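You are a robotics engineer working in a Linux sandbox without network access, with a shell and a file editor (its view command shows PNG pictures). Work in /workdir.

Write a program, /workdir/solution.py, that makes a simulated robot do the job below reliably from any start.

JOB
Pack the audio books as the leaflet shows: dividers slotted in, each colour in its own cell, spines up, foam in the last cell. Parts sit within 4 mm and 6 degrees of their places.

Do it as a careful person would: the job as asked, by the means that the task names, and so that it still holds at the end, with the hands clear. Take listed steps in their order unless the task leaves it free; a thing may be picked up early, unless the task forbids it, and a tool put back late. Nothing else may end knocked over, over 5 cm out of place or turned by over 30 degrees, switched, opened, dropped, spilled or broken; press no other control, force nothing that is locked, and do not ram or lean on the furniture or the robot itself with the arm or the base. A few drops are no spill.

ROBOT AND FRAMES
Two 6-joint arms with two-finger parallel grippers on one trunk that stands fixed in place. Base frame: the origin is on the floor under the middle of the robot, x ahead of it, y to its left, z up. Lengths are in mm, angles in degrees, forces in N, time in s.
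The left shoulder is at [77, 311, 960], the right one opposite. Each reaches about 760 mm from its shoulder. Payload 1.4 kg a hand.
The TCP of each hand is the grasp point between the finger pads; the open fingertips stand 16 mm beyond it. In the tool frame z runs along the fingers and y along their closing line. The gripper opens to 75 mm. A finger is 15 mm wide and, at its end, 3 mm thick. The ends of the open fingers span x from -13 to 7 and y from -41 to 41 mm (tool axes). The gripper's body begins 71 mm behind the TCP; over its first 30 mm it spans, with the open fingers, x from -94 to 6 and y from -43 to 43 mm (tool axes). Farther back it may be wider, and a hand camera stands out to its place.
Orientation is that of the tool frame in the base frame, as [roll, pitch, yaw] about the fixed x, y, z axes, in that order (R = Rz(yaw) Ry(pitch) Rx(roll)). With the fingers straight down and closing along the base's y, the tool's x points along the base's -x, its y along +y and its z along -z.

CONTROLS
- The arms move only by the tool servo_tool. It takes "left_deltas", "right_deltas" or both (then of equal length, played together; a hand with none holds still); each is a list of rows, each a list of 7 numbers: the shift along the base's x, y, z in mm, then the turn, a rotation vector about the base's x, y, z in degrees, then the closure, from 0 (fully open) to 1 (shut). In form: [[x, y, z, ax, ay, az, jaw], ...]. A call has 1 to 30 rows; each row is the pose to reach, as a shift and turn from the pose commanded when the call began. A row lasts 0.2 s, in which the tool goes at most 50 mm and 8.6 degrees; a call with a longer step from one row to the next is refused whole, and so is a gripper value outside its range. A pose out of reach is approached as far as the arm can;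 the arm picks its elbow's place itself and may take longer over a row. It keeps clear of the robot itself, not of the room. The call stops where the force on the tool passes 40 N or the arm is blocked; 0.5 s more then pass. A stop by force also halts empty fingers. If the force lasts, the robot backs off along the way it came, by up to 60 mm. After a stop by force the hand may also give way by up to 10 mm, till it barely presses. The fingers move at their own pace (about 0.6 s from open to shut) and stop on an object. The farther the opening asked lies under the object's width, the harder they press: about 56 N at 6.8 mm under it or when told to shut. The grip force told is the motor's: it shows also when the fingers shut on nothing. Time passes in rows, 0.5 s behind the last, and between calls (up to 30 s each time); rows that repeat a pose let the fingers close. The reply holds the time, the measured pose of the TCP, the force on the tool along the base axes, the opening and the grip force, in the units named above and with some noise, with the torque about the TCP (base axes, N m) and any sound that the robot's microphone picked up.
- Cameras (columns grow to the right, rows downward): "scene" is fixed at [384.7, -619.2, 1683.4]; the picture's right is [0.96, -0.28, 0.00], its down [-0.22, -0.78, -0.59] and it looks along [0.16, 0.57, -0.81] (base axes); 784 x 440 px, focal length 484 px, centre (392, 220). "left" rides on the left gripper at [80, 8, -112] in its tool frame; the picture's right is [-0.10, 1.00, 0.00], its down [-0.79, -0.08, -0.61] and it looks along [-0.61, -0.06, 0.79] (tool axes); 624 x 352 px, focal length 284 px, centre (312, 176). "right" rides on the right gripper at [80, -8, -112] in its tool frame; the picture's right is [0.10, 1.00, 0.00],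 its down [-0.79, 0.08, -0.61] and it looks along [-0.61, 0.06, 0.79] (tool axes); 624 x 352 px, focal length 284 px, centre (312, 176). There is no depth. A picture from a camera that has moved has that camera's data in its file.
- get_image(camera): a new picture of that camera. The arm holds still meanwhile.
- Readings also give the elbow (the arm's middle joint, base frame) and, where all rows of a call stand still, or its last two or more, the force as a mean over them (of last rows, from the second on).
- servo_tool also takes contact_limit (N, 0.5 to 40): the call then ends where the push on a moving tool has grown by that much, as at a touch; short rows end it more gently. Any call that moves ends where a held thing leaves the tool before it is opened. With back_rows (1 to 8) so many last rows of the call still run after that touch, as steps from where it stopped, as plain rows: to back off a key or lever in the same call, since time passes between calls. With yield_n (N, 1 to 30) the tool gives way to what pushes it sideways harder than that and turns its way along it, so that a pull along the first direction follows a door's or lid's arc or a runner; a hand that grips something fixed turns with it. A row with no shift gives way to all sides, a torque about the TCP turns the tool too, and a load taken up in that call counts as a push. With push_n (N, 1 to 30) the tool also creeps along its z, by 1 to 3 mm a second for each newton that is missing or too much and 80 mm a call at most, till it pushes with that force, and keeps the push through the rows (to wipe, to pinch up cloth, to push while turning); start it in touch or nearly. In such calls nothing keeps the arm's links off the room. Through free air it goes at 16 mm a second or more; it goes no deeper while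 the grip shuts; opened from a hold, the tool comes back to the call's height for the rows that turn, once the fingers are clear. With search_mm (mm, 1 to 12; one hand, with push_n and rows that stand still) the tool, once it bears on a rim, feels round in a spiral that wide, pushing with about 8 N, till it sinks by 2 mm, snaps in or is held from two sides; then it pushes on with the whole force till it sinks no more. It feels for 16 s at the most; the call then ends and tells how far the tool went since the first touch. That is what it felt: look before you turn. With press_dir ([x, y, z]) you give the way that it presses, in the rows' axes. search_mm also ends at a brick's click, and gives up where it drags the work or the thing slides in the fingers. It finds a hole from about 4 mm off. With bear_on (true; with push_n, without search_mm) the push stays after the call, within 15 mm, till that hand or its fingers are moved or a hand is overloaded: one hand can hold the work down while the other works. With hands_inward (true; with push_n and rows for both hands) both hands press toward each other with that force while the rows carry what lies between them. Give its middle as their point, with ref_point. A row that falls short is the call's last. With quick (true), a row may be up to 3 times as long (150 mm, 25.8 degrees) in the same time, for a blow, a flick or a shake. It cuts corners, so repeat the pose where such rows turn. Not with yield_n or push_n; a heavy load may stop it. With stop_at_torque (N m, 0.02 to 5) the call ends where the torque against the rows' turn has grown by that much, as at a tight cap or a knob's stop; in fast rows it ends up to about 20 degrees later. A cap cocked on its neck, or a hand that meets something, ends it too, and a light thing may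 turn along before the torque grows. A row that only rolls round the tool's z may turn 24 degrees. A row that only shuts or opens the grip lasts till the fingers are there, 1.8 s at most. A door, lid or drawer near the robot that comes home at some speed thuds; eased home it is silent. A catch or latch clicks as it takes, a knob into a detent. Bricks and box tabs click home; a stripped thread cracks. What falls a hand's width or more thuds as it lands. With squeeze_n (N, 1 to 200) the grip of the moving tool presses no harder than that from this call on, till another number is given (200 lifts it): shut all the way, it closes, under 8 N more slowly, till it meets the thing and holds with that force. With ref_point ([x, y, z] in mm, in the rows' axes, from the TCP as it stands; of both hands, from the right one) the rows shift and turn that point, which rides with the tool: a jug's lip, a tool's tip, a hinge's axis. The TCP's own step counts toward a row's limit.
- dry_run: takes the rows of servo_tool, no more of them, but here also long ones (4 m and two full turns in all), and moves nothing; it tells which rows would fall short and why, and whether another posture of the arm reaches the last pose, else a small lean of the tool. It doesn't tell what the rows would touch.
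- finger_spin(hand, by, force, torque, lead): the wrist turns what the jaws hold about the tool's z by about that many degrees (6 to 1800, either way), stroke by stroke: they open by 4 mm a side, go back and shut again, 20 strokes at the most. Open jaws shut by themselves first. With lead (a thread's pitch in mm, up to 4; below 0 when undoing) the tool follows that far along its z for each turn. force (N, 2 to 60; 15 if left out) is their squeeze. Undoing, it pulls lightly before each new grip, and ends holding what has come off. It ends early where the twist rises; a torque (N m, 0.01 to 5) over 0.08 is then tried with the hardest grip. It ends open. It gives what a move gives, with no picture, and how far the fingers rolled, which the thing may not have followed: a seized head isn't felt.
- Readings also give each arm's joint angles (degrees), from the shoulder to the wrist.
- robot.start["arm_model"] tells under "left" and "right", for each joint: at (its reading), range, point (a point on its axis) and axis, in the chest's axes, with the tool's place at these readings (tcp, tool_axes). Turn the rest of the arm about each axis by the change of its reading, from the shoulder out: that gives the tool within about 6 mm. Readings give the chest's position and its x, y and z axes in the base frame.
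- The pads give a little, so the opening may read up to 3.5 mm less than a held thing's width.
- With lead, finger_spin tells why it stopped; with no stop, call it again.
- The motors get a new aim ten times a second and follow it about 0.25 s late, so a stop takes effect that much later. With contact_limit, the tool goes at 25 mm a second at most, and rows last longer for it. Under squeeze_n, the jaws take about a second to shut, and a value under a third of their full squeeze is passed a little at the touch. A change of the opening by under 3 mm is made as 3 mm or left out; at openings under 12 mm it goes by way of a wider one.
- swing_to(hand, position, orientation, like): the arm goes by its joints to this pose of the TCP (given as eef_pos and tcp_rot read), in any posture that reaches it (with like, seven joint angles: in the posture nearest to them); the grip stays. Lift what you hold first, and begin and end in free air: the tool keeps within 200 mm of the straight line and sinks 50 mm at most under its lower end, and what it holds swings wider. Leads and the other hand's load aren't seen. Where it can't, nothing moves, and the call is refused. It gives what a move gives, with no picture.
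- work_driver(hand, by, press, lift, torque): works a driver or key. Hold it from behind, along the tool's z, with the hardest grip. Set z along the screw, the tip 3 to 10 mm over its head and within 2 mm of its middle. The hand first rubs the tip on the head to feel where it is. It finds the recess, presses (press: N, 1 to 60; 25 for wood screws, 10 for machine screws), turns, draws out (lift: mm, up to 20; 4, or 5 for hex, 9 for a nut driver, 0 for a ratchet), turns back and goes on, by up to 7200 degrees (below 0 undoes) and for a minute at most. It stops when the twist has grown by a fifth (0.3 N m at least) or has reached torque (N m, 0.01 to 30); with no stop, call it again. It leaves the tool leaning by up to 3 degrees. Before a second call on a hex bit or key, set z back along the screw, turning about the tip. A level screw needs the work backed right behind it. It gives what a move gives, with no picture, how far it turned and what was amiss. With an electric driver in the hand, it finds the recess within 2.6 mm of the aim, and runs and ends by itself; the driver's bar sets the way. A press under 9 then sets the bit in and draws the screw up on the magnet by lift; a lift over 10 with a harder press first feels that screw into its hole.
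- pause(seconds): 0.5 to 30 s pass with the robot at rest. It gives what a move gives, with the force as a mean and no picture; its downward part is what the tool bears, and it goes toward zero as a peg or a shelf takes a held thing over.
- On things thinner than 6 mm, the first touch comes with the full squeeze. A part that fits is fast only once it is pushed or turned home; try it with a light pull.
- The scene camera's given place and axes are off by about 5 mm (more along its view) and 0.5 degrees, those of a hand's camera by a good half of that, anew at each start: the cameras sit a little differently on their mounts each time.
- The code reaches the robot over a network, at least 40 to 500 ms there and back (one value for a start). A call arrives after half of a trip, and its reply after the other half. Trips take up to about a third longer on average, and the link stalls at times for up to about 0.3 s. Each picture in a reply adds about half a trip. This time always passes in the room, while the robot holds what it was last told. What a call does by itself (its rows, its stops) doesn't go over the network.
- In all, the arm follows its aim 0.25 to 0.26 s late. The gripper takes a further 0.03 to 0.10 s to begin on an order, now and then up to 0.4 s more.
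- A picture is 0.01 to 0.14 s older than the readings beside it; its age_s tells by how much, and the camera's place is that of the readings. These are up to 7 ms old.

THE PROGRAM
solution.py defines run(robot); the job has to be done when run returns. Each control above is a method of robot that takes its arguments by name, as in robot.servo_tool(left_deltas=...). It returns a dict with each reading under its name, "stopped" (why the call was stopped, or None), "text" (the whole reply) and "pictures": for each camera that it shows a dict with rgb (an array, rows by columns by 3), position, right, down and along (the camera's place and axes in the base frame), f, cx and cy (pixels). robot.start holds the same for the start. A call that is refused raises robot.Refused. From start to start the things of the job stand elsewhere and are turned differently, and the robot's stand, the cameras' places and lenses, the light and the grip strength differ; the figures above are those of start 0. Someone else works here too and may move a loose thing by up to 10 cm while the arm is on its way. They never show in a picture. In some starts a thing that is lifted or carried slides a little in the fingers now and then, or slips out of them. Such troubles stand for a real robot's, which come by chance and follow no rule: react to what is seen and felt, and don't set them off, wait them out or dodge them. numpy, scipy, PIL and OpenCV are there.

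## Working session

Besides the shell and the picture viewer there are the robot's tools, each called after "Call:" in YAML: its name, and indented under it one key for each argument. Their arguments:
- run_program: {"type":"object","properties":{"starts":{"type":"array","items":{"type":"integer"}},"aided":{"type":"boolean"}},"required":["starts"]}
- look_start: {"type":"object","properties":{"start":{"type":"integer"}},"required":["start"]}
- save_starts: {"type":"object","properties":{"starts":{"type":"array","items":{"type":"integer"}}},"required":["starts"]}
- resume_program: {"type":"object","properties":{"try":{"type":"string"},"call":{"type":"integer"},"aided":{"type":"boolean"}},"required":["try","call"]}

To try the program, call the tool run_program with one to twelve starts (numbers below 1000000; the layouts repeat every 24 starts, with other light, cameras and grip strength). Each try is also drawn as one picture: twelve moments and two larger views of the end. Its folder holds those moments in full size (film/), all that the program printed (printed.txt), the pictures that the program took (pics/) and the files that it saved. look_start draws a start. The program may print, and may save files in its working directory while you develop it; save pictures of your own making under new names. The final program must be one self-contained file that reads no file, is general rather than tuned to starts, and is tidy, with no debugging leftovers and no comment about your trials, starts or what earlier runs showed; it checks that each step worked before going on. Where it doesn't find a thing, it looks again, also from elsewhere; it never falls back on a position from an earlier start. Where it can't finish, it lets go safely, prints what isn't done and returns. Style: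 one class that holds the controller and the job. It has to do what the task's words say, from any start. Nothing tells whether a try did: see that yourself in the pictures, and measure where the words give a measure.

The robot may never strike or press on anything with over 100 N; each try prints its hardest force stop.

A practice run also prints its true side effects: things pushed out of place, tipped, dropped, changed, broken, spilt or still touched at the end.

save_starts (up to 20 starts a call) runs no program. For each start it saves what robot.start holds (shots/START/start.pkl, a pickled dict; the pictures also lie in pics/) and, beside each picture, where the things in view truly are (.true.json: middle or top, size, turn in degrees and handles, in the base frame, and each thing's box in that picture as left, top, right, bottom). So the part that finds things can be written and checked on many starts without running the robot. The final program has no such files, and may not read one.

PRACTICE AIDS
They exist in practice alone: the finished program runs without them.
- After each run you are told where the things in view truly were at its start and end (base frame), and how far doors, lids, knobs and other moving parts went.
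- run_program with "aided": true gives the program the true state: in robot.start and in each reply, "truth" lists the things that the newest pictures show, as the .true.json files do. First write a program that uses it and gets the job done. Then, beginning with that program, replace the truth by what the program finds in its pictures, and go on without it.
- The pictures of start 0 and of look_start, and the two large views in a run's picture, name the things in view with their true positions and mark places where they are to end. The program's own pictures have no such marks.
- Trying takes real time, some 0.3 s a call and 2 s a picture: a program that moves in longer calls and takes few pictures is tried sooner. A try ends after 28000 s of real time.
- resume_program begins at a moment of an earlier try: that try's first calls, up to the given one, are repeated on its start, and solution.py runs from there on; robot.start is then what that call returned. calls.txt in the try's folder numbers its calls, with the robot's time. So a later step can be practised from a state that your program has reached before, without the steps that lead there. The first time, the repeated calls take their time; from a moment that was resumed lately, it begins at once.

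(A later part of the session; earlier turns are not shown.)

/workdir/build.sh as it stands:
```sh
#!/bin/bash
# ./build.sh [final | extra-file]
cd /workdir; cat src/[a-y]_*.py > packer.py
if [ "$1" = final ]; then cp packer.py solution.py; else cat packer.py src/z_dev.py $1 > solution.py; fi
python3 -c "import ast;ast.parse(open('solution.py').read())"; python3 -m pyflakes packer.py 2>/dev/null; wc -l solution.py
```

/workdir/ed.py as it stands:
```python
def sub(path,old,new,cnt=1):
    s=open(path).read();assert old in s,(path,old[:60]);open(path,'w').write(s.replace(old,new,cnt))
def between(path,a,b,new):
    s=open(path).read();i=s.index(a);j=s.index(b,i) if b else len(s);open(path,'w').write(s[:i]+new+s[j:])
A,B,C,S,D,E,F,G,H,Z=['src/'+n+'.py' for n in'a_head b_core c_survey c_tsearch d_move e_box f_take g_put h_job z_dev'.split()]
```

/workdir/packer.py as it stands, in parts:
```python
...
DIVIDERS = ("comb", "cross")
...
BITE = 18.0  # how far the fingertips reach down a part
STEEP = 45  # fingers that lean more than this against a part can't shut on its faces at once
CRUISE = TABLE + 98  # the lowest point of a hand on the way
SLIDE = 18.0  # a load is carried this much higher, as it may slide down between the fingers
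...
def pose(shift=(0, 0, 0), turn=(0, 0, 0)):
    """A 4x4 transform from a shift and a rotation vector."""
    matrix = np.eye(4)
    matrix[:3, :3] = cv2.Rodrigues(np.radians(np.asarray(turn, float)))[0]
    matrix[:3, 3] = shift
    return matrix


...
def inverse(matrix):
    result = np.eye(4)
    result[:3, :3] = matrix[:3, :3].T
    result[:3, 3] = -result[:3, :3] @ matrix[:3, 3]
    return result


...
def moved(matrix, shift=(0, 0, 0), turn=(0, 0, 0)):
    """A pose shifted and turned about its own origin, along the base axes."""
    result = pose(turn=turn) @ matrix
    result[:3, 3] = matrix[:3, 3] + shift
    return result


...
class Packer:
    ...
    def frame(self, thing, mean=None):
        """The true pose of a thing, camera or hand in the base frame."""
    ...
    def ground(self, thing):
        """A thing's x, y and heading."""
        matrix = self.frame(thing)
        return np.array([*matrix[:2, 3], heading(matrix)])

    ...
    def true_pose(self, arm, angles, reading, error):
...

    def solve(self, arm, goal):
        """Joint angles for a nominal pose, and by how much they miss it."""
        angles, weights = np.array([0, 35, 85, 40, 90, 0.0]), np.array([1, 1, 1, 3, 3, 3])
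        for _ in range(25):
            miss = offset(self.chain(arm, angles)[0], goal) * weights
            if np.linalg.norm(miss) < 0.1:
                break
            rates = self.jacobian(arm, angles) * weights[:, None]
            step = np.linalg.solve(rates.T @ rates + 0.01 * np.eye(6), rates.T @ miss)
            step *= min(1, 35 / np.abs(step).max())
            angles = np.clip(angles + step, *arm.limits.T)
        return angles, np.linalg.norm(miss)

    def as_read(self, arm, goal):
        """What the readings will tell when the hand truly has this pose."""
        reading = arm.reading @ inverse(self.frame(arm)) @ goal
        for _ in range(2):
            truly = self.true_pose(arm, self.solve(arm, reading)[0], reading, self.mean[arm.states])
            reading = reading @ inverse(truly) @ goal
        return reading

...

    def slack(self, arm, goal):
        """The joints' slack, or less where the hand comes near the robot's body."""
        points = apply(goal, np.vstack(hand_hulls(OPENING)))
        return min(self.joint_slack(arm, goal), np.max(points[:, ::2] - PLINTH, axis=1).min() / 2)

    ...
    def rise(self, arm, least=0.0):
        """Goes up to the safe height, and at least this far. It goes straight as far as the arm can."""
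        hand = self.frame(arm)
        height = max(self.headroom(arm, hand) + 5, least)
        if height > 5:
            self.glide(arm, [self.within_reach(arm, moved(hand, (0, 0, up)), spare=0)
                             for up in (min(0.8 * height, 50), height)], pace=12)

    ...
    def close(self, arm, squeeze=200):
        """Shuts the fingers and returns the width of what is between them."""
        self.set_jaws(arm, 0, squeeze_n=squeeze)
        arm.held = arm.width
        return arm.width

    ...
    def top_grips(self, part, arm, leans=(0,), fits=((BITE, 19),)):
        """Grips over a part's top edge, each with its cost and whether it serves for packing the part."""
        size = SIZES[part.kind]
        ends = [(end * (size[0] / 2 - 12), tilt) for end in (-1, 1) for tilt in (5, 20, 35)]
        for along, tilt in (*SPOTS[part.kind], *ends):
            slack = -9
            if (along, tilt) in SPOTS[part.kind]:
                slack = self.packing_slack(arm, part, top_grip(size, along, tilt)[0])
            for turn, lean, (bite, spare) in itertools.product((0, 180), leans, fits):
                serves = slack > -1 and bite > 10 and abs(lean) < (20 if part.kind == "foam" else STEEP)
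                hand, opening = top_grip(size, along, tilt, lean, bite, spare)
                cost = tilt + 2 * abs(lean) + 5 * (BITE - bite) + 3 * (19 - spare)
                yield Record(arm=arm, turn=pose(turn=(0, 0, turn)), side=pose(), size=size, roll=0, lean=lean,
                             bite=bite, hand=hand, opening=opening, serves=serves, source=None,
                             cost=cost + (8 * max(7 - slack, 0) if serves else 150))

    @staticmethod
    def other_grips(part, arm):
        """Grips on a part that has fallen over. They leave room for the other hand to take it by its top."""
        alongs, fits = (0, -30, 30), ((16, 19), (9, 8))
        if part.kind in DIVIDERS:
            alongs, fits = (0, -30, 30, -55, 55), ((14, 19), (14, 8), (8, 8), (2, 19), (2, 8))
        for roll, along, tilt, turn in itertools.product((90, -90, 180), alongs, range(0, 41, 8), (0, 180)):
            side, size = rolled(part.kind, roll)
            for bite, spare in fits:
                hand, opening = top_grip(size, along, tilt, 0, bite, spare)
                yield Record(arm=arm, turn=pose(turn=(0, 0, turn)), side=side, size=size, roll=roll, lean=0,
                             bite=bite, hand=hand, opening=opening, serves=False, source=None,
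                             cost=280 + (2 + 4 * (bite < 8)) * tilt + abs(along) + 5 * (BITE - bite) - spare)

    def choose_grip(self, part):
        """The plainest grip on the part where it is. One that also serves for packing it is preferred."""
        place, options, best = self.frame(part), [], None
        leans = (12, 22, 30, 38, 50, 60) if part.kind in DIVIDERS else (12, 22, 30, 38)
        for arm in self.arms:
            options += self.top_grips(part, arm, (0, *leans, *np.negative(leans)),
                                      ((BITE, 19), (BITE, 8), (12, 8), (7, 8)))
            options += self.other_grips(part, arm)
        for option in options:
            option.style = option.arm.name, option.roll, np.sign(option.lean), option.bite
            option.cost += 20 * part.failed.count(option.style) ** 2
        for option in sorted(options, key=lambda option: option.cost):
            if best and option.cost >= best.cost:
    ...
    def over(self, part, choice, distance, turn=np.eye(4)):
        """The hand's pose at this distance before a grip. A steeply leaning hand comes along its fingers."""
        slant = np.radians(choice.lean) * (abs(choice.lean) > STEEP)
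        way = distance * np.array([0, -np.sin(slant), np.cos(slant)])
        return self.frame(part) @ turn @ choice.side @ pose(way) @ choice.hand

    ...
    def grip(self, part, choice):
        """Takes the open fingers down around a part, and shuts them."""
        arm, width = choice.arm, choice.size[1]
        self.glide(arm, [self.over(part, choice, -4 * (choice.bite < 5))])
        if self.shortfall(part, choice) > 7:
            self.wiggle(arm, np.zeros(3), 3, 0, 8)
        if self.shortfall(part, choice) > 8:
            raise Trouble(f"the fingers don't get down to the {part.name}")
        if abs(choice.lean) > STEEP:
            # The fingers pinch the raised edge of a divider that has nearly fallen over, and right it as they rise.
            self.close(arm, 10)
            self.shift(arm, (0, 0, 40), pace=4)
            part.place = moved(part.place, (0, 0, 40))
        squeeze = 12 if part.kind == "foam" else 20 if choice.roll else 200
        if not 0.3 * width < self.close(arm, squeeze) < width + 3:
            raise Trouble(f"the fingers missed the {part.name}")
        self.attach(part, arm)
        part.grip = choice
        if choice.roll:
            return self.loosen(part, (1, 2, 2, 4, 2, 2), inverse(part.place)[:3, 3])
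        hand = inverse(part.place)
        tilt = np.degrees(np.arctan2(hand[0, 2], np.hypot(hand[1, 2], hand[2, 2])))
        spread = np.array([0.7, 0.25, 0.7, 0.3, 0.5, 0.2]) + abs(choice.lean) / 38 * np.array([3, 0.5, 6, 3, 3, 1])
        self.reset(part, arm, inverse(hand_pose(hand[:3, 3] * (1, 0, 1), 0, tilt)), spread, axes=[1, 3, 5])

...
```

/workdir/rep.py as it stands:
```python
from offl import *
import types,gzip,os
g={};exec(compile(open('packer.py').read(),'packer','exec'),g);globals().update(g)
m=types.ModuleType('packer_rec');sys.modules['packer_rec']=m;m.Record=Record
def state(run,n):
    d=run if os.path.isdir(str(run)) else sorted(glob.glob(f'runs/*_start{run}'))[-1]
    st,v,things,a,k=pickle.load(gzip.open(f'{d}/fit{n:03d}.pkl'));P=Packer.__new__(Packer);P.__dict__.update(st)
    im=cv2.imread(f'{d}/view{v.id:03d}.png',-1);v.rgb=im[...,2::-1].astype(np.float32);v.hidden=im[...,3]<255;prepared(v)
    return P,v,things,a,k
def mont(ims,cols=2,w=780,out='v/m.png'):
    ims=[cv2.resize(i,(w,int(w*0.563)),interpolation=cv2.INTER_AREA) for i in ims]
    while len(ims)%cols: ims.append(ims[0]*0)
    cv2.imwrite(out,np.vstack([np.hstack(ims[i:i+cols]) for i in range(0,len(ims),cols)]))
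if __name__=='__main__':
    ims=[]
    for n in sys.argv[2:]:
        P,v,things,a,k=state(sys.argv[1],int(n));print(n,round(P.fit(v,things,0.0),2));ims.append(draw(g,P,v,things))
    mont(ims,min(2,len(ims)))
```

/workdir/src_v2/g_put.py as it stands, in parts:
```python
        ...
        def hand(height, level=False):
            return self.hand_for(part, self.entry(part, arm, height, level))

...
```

Call:
resume_program:
  try: "034_start247"
  call: 583

```text
start 247: the program ran to its end; ended at 1146 s after 15 calls; force stops 4, the hardest at 40 N; side effects: tapes rack0 is still touched; picture: runs/037_start247/film.png
truly, at the start (base frame, mm): cassette box middle [646.0, 90.0, 768.0], turned -89.0 degrees; comb divider middle [495.0, 442.0, 770.0], turned 0.0 degrees; cross divider middle [495.0, 482.0, 770.0], turned 0.0 degrees; cross divider middle [495.0, -282.0, 770.0], turned 0.0 degrees; cross divider middle [495.0, -322.0, 770.0], turned 0.0 degrees; boxed cassette middle [429.0, -155.0, 781.0], turned -90.0 degrees; boxed cassette middle [561.0, 395.0, 781.0], turned -90.0 degrees; boxed cassette middle [561.0, -235.0, 781.0], turned -90.0 degrees; boxed cassette middle [561.0, 355.0, 781.0], turned -90.0 degrees; boxed cassette middle [429.0, -195.0, 781.0], turned -90.0 degrees; boxed cassette middle [429.0, 395.0, 781.0], turned -90.0 degrees; boxed cassette middle [429.0, -235.0, 781.0], turned -90.0 degrees; boxed cassette middle [561.0, 315.0, 781.0], turned -90.0 degrees; boxed cassette middle [429.0, 355.0, 781.0], turned -90.0 degrees; boxed cassette middle [561.0, -155.0, 781.0], turned -90.0 degrees; boxed cassette middle [429.0, -115.0, 781.0], turned -90.0 degrees
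truly, at the end (base frame, mm): cassette box middle [454.0, 21.0, 768.0], turned -89.0 degrees; comb divider middle [455.0, 21.0, 773.0], turned -89.0 degrees; cross divider middle [453.0, 62.0, 773.0], turned 1.0 degrees; cross divider middle [455.0, 20.0, 773.0], turned 1.0 degrees; cross divider middle [456.0, -21.0, 773.0], turned 1.0 degrees; boxed cassette middle [510.0, 92.0, 784.0], turned -89.0 degrees; boxed cassette middle [511.0, 75.0, 784.0], turned -89.0 degrees; boxed cassette middle [511.0, 49.0, 784.0], turned -89.0 degrees; boxed cassette middle [511.0, 32.0, 784.0], turned -89.0 degrees; boxed cassette middle [513.0, 11.0, 784.0], turned -89.0 degrees; boxed cassette middle [512.0, -6.0, 784.0], turned -89.0 degrees; boxed cassette middle [514.0, -30.0, 784.0], turned -89.0 degrees; boxed cassette middle [515.0, -49.0, 784.0], turned -89.0 degrees; boxed cassette middle [397.0, 71.0, 784.0], turned -89.0 degrees; boxed cassette middle [394.0, 89.0, 784.0], turned -89.0 degrees; boxed cassette middle [396.0, 30.0, 784.0], turned -89.0 degrees
one [280.5, -433.5, 1002.4]
2 1131.5 [707.3, 294.0, 897.7] [143.8, 13.0, 88.0] [1.6, 61.7, 0.0, 39.2, 42.2, 79.3, -82.6] [4.8, 0.6, 0.2] None [280.5, -433.6, 1002.4]
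3 1132.3 [698.6, 306.0, 904.9] [145.9, 16.6, 90.5] [-0.3, 61.3, 0.0, 37.2, 46.3, 76.5, -80.3] [3.0, 0.4, 0.7] None [280.6, -433.5, 1002.4]
4 1133.2 [690.1, 316.0, 909.3] [148.2, 20.3, 93.2] [-2.0, 61.0, 0.0, 35.9, 49.3, 73.5, -77.9] [-1.1, -0.8, 0.1] None [280.5, -433.6, 1002.4]
5 1134.0 [678.9, 325.2, 906.0] [152.1, 23.8, 96.6] [-3.7, 61.9, 0.0, 33.3, 53.8, 70.5, -75.7] [-1.9, 0.2, -1.7] None [280.5, -433.6, 1002.4]
6 1134.9 [672.9, 335.7, 912.6] [154.4, 27.3, 99.7] [-5.6, 63.3, 0.0, 28.7, 58.1, 67.6, -73.5] [-5.2, -0.5, 0.0] None [280.6, -433.6, 1002.4]
7 1135.7 [660.2, 346.1, 906.4] [159.1, 30.3, 103.8] [-7.6, 64.5, 0.0, 26.7, 62.1, 64.5, -71.9] [-2.3, -0.8, 0.3] None [280.5, -433.7, 1002.5]
8 1137.0 [618.0, 351.1, 844.9] [175.7, 30.6, 114.4] [-9.5, 69.3, 0.0, 27.9, 69.4, 62.0, -70.5] [4.0, 0.9, 0.1] stopped in row 1 (left hand): the force on the tool passed its limit at 40 N (the readings are from after the stop); the commanded pose is now the measured one [280.6, -433.7, 1002.5]
9 1138.5 [594.7, 356.0, 803.8] [-174.5, 31.3, 121.4] [-11.4, 74.1, 0.0, 27.5, 72.5, 58.8, -69.9] [-3.1, -1.4, -2.0] stopped in row 1 (left hand): the force on the tool passed its limit at 40 N (the readings are from after the stop); the commanded pose is now the measured one [280.6, -433.5, 1002.5]
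10 1139.7 [593.7, 367.2, 784.9] [-172.4, 33.6, 124.3] [-13.4, 76.8, 0.0, 27.1, 71.2, 56.0, -69.9] [4.4, 1.3, -1.7] stopped in row 1 (left hand): the force on the tool passed its limit at 40 N (the readings are from after the stop); the commanded pose is now the measured one [280.6, -433.6, 1002.5]
11 1140.8 [591.2, 369.4, 791.1] [-169.8, 37.7, 126.8] [-15.1, 76.4, 0.0, 27.5, 71.8, 51.3, -70.3] [-3.0, 0.4, 2.6] stopped in row 1 (left hand): the force on the tool passed its limit at 40 N (the readings are from after the stop); the commanded pose is now the measured one [280.6, -433.5, 1002.5]
rest 1142.3 [583.9, 367.4, 781.0] [-167.1, 36.8, 128.4] [-15.1, 78.3, 0.0, 26.0, 73.8, 51.3, -70.3] [4.9, 1.7, 0.6] None [280.6, -433.5, 1002.5]
rest 1144.0 [584.0, 367.5, 781.0] [-167.1, 36.8, 128.4] [-15.1, 78.3, 0.0, 26.1, 73.7, 51.3, -70.3] [5.1, 1.5, -0.3] None [280.6, -433.5, 1002.5]
rest 1145.6 [585.0, 367.5, 780.8] [-167.3, 36.9, 128.3] [-15.1, 78.3, 0.0, 26.1, 73.5, 51.3, -70.3] [4.2, 2.4, -1.0] None [280.6, -433.5, 1002.5]
```

```bash
cd /workdir; cat runs/037_start247/printed.txt | cut -c1-220
```

```text
start 1129.0 [736.1, 264.5, 892.5] [136.9, 1.8, 80.8] [5.8, 64.2, 0.0, 40.8, 32.0, 86.4, -91.3] [-0.4, 0.2, -0.3] None [280.5, -433.5, 1002.3]
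0 1129.9 [727.7, 271.3, 899.0] [138.4, 5.4, 82.9] [4.9, 62.7, 0.0, 40.9, 34.8, 84.5, -88.1] [6.9, -1.3, 0.4] None [280.5, -433.6, 1002.4]
1 1130.7 [717.2, 284.7, 902.2] [140.9, 9.0, 85.5] [3.1, 61.8, 0.0, 39.8, 39.0, 82.1, -85.4] [3.2, 1.1, 0.6] None [280.5, -433.5, 1002.4]
2 1131.5 [707.3, 294.0, 897.7] [143.8, 13.0, 88.0] [1.6, 61.7, 0.0, 39.2, 42.2, 79.3, -82.6] [4.8, 0.6, 0.2] None [280.5, -433.6, 1002.4]
3 1132.3 [698.6, 306.0, 904.9] [145.9, 16.6, 90.5] [-0.3, 61.3, 0.0, 37.2, 46.3, 76.5, -80.3] [3.0, 0.4, 0.7] None [280.6, -433.5, 1002.4]
4 1133.2 [690.1, 316.0, 909.3] [148.2, 20.3, 93.2] [-2.0, 61.0, 0.0, 35.9, 49.3, 73.5, -77.9] [-1.1, -0.8, 0.1] None [280.5, -433.6, 1002.4]
5 1134.0 [678.9, 325.2, 906.0] [152.1, 23.8, 96.6] [-3.7, 61.9, 0.0, 33.3, 53.8, 70.5, -75.7] [-1.9, 0.2, -1.7] None [280.5, -433.6, 1002.4]
6 1134.9 [672.9, 335.7, 912.6] [154.4, 27.3, 99.7] [-5.6, 63.3, 0.0, 28.7, 58.1, 67.6, -73.5] [-5.2, -0.5, 0.0] None [280.6, -433.6, 1002.4]
7 1135.7 [660.2, 346.1, 906.4] [159.1, 30.3, 103.8] [-7.6, 64.5, 0.0, 26.7, 62.1, 64.5, -71.9] [-2.3, -0.8, 0.3] None [280.5, -433.7, 1002.5]
8 1137.0 [618.0, 351.1, 844.9] [175.7, 30.6, 114.4] [-9.5, 69.3, 0.0, 27.9, 69.4, 62.0, -70.5] [4.0, 0.9, 0.1] stopped in row 1 (left hand): the force on the tool passed its limit at 40 N (the readings are from after the
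9 1138.5 [594.7, 356.0, 803.8] [-174.5, 31.3, 121.4] [-11.4, 74.1, 0.0, 27.5, 72.5, 58.8, -69.9] [-3.1, -1.4, -2.0] stopped in row 1 (left hand): the force on the tool passed its limit at 40 N (the readings are from afte
10 1139.7 [593.7, 367.2, 784.9] [-172.4, 33.6, 124.3] [-13.4, 76.8, 0.0, 27.1, 71.2, 56.0, -69.9] [4.4, 1.3, -1.7] stopped in row 1 (left hand): the force on the tool passed its limit at 40 N (the readings are from after
11 1140.8 [591.2, 369.4, 791.1] [-169.8, 37.7, 126.8] [-15.1, 76.4, 0.0, 27.5, 71.8, 51.3, -70.3] [-3.0, 0.4, 2.6] stopped in row 1 (left hand): the force on the tool passed its limit at 40 N (the readings are from after
rest 1142.3 [583.9, 367.4, 781.0] [-167.1, 36.8, 128.4] [-15.1, 78.3, 0.0, 26.0, 73.8, 51.3, -70.3] [4.9, 1.7, 0.6] None [280.6, -433.5, 1002.5]
rest 1144.0 [584.0, 367.5, 781.0] [-167.1, 36.8, 128.4] [-15.1, 78.3, 0.0, 26.1, 73.7, 51.3, -70.3] [5.1, 1.5, -0.3] None [280.6, -433.5, 1002.5]
rest 1145.6 [585.0, 367.5, 780.8] [-167.3, 36.9, 128.3] [-15.1, 78.3, 0.0, 26.1, 73.5, 51.3, -70.3] [4.2, 2.4, -1.0] None [280.6, -433.5, 1002.5]
```

```bash
cd /workdir; export OMP_NUM_THREADS=1 OPENBLAS_NUM_THREADS=1; python3 - <<'E'
from ed import *
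sub(B,'''    def solve(self, arm, goal):
        """Joint angles for a nominal pose, and by how much they miss it."""
        angles, weights = np.array([0, 35, 85, 40, 90, 0.0]), np.array([1, 1, 1, 3, 3, 3])
''','''    def solve(self, arm, goal, angles=(0, 35, 85, 40, 90, 0)):
        """Joint angles for a nominal pose, and by how much they miss it."""
        angles, weights = np.array(angles, float), np.array([1, 1, 1, 3, 3, 3])
''',1)
between(B,'    def as_read(self','    def slack(self','''    def posture_for(self, arm, goal, rounds):
        """The pose as it will be read, the joint angles and their miss when the hand truly has this pose."""
        reading = arm.reading @ inverse(self.frame(arm)) @ goal
        angles, miss = self.solve(arm, reading)
        for _ in range(rounds if miss < 30 else 0):
            reading = reading @ inverse(self.true_pose(arm, angles, reading, self.mean[arm.states])) @ goal
            angles, miss = self.solve(arm, reading, angles)
        return reading, angles, miss

    def as_read(self, arm, goal):
        return self.posture_for(arm, goal, 2)[0]

    def joint_slack(self, arm, goal):
        """The degrees that the tightest joint has to spare at this true pose; below 0 it is out of reach.

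        The elbow stays bent, as a stretched arm takes its own friction for a push on the hand.
        """
        _, angles, miss = self.posture_for(arm, goal, 1)
        return min(np.abs(arm.limits - angles[:, None]).min(), (angles[2] - 28) / 2.2) - miss

''')
sub(F,'''                serves = slack > -1 and bite > 10 and abs(lean) < (20 if part.kind == "foam" else STEEP)
''','''                steep = abs(lean) > (20 if part.kind == "foam" else 45)
                serves = slack > -1 and bite > 10 and not steep
''',1)
sub(F,'''roll=0, lean=lean,
                             bite=bite, hand=hand, opening=opening, serves=serves, source=None,
''','''roll=0, lean=lean,
                             slant=steep * lean * (0.6 if part.kind == "foam" else 1),
                             bite=bite, hand=hand, opening=opening, serves=serves, source=None,
''',1)
sub(F,'roll=roll, lean=0,\n','roll=roll, lean=0, slant=0,\n',1)
sub(F,'''        leans = (12, 22, 30, 38, 50, 60) if part.kind in DIVIDERS else (12, 22, 30, 38)
''','''        leans = (12, 22, 30, 38, *{"cassette": (), "foam": (44, 50)}.get(part.kind, (50, 60)))
''',1)
sub(F,'''        slant = np.radians(choice.lean) * (abs(choice.lean) > STEEP)
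''','''        slant = np.radians(choice.slant)
''',1)
sub(F,'A steeply leaning hand comes along its fingers.','A steeply leaning hand comes in slanting.',1)
sub(F,'''        if abs(choice.lean) > STEEP:
            # The fingers pinch the raised edge of a divider that has nearly fallen over, and right it as they rise.
            self.close(arm, 10)
''','''        if choice.slant:
            # Steeply leaning fingers pinch the part's top edge, and turn the part to suit them as they rise.
            self.close(arm, 8 if part.kind == "foam" else 10)
''',1)
sub(A,"STEEP = 45  # fingers that lean more than this against a part can't shut on its faces at once\n","",1)
E
grep -n STEEP src/*.py; ./build.sh; cat > t31.py <<'E'
from rep import *
import time
for run,n in (('034_start247',467),('034_start241',509),('034_start240',470),('034_start243',520),('034_start250',470)):
    P,v,things,a,k=state('runs/'+run,n)
    for p in P.parts:
        if p.kind=='cassette' and p.parent is not P.box: p.lost=True
    f=P.foam;f.failed=[];p0=f.place.copy()
    for dx in (0,15,30,45,60):
        f.place=moved(p0,(dx,0,0));t=time.time();r=P.choose_grip(f)
        print(run,P.ground(f).round(),r and f'{r.arm.name} at={r.hand[:3,3].round()} tilt={np.degrees(np.arcsin(r.hand[0,2])):.0f} lean={r.lean} bite={r.bite} open={r.opening:.0f} cost={r.cost:.0f} slack={P.slack(r.arm,P.over(f,r,0,r.turn)):.1f}',round(time.time()-t,1))
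E
python3 t31.py
```

```text
2245 solution.py
034_start247 [740. 251. -99.] left at=[ 0. -5. 49.] tilt=5 lean=38 bite=18.0 open=75 cost=231 slack=10.0 6.7
034_start247 [755. 251. -99.] left at=[ 0. -5. 45.] tilt=5 lean=44 bite=18.0 open=75 cost=243 slack=11.7 8.6
034_start247 [770. 251. -99.] left at=[42. -5. 45.] tilt=5 lean=44 bite=18.0 open=75 cost=259 slack=7.0 11.6
034_start247 [785. 251. -99.] left at=[-42.   8.  45.] tilt=5 lean=-50 bite=12 open=75 cost=321 slack=8.1 26.6
034_start247 [800. 251. -99.] left at=[-42.   9.  46.] tilt=20 lean=-50 bite=12 open=75 cost=376 slack=3.6 36.5
034_start241 [738. 225. -97.] left at=[ 0. -5. 45.] tilt=5 lean=44 bite=18.0 open=75 cost=243 slack=12.0 9.3
034_start241 [753. 225. -97.] left at=[-42.  -5.  45.] tilt=5 lean=44 bite=18.0 open=75 cost=250 slack=7.5 10.9
034_start241 [768. 225. -97.] left at=[-42.   8.  45.] tilt=5 lean=-50 bite=12 open=75 cost=324 slack=9.1 30.7
034_start241 [783. 225. -97.] left at=[-5. -9. 46.] tilt=12 lean=50 bite=12 open=75 cost=358 slack=4.2 37.1
034_start241 [798. 225. -97.] None 39.2
034_start240 [685. 233.  39.] left at=[-34.   2.  63.] tilt=33 lean=-12 bite=18.0 open=58 cost=88 slack=10.1 2.3
034_start240 [700. 233.  39.] left at=[-38.   2.  63.] tilt=38 lean=-12 bite=18.0 open=58 cost=132 slack=10.3 3.3
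034_start240 [715. 233.  39.] left at=[-42.   3.  59.] tilt=35 lean=-22 bite=18.0 open=63 cost=229 slack=13.4 7.1
034_start240 [730. 233.  39.] left at=[-38.   3.  59.] tilt=38 lean=-22 bite=18.0 open=63 cost=234 slack=10.3 8.2
034_start240 [745. 233.  39.] left at=[-42.   4.  55.] tilt=35 lean=-30 bite=18.0 open=69 cost=245 slack=11.1 10.0
034_start243 [ 722. -147.  -14.] right at=[-40.  -2.  63.] tilt=42 lean=12 bite=18.0 open=58 cost=99 slack=9.7 2.8
034_start243 [ 737. -147.  -14.] right at=[-40.  -3.  58.] tilt=42 lean=22 bite=18.0 open=63 cost=236 slack=10.9 8.2
034_start243 [ 752. -147.  -14.] right at=[-40.  -4.  54.] tilt=42 lean=30 bite=18.0 open=69 cost=252 slack=10.4 11.0
034_start243 [ 767. -147.  -14.] right at=[-40.  -5.  49.] tilt=42 lean=38 bite=18.0 open=75 cost=268 slack=9.1 15.0
034_start243 [ 782. -147.  -14.] right at=[-40.  -5.  45.] tilt=42 lean=44 bite=18.0 open=75 cost=288 slack=5.9 19.5
034_start250 [722. 289.  66.] left at=[ 0. -5. 49.] tilt=5 lean=38 bite=18.0 open=75 cost=231 slack=7.3 7.3
034_start250 [737. 289.  66.] left at=[42. -5. 49.] tilt=5 lean=38 bite=18.0 open=75 cost=231 slack=10.9 7.6
034_start250 [752. 289.  66.] left at=[42. -5. 45.] tilt=5 lean=44 bite=18.0 open=75 cost=243 slack=11.7 9.3
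034_start250 [767. 289.  66.] left at=[42. -5. 45.] tilt=5 lean=44 bite=18.0 open=75 cost=252 slack=7.4 11.5
034_start250 [782. 289.  66.] left at=[-42.   6.  45.] tilt=35 lean=-44 bite=18.0 open=75 cost=277 slack=6.9 17.5
```

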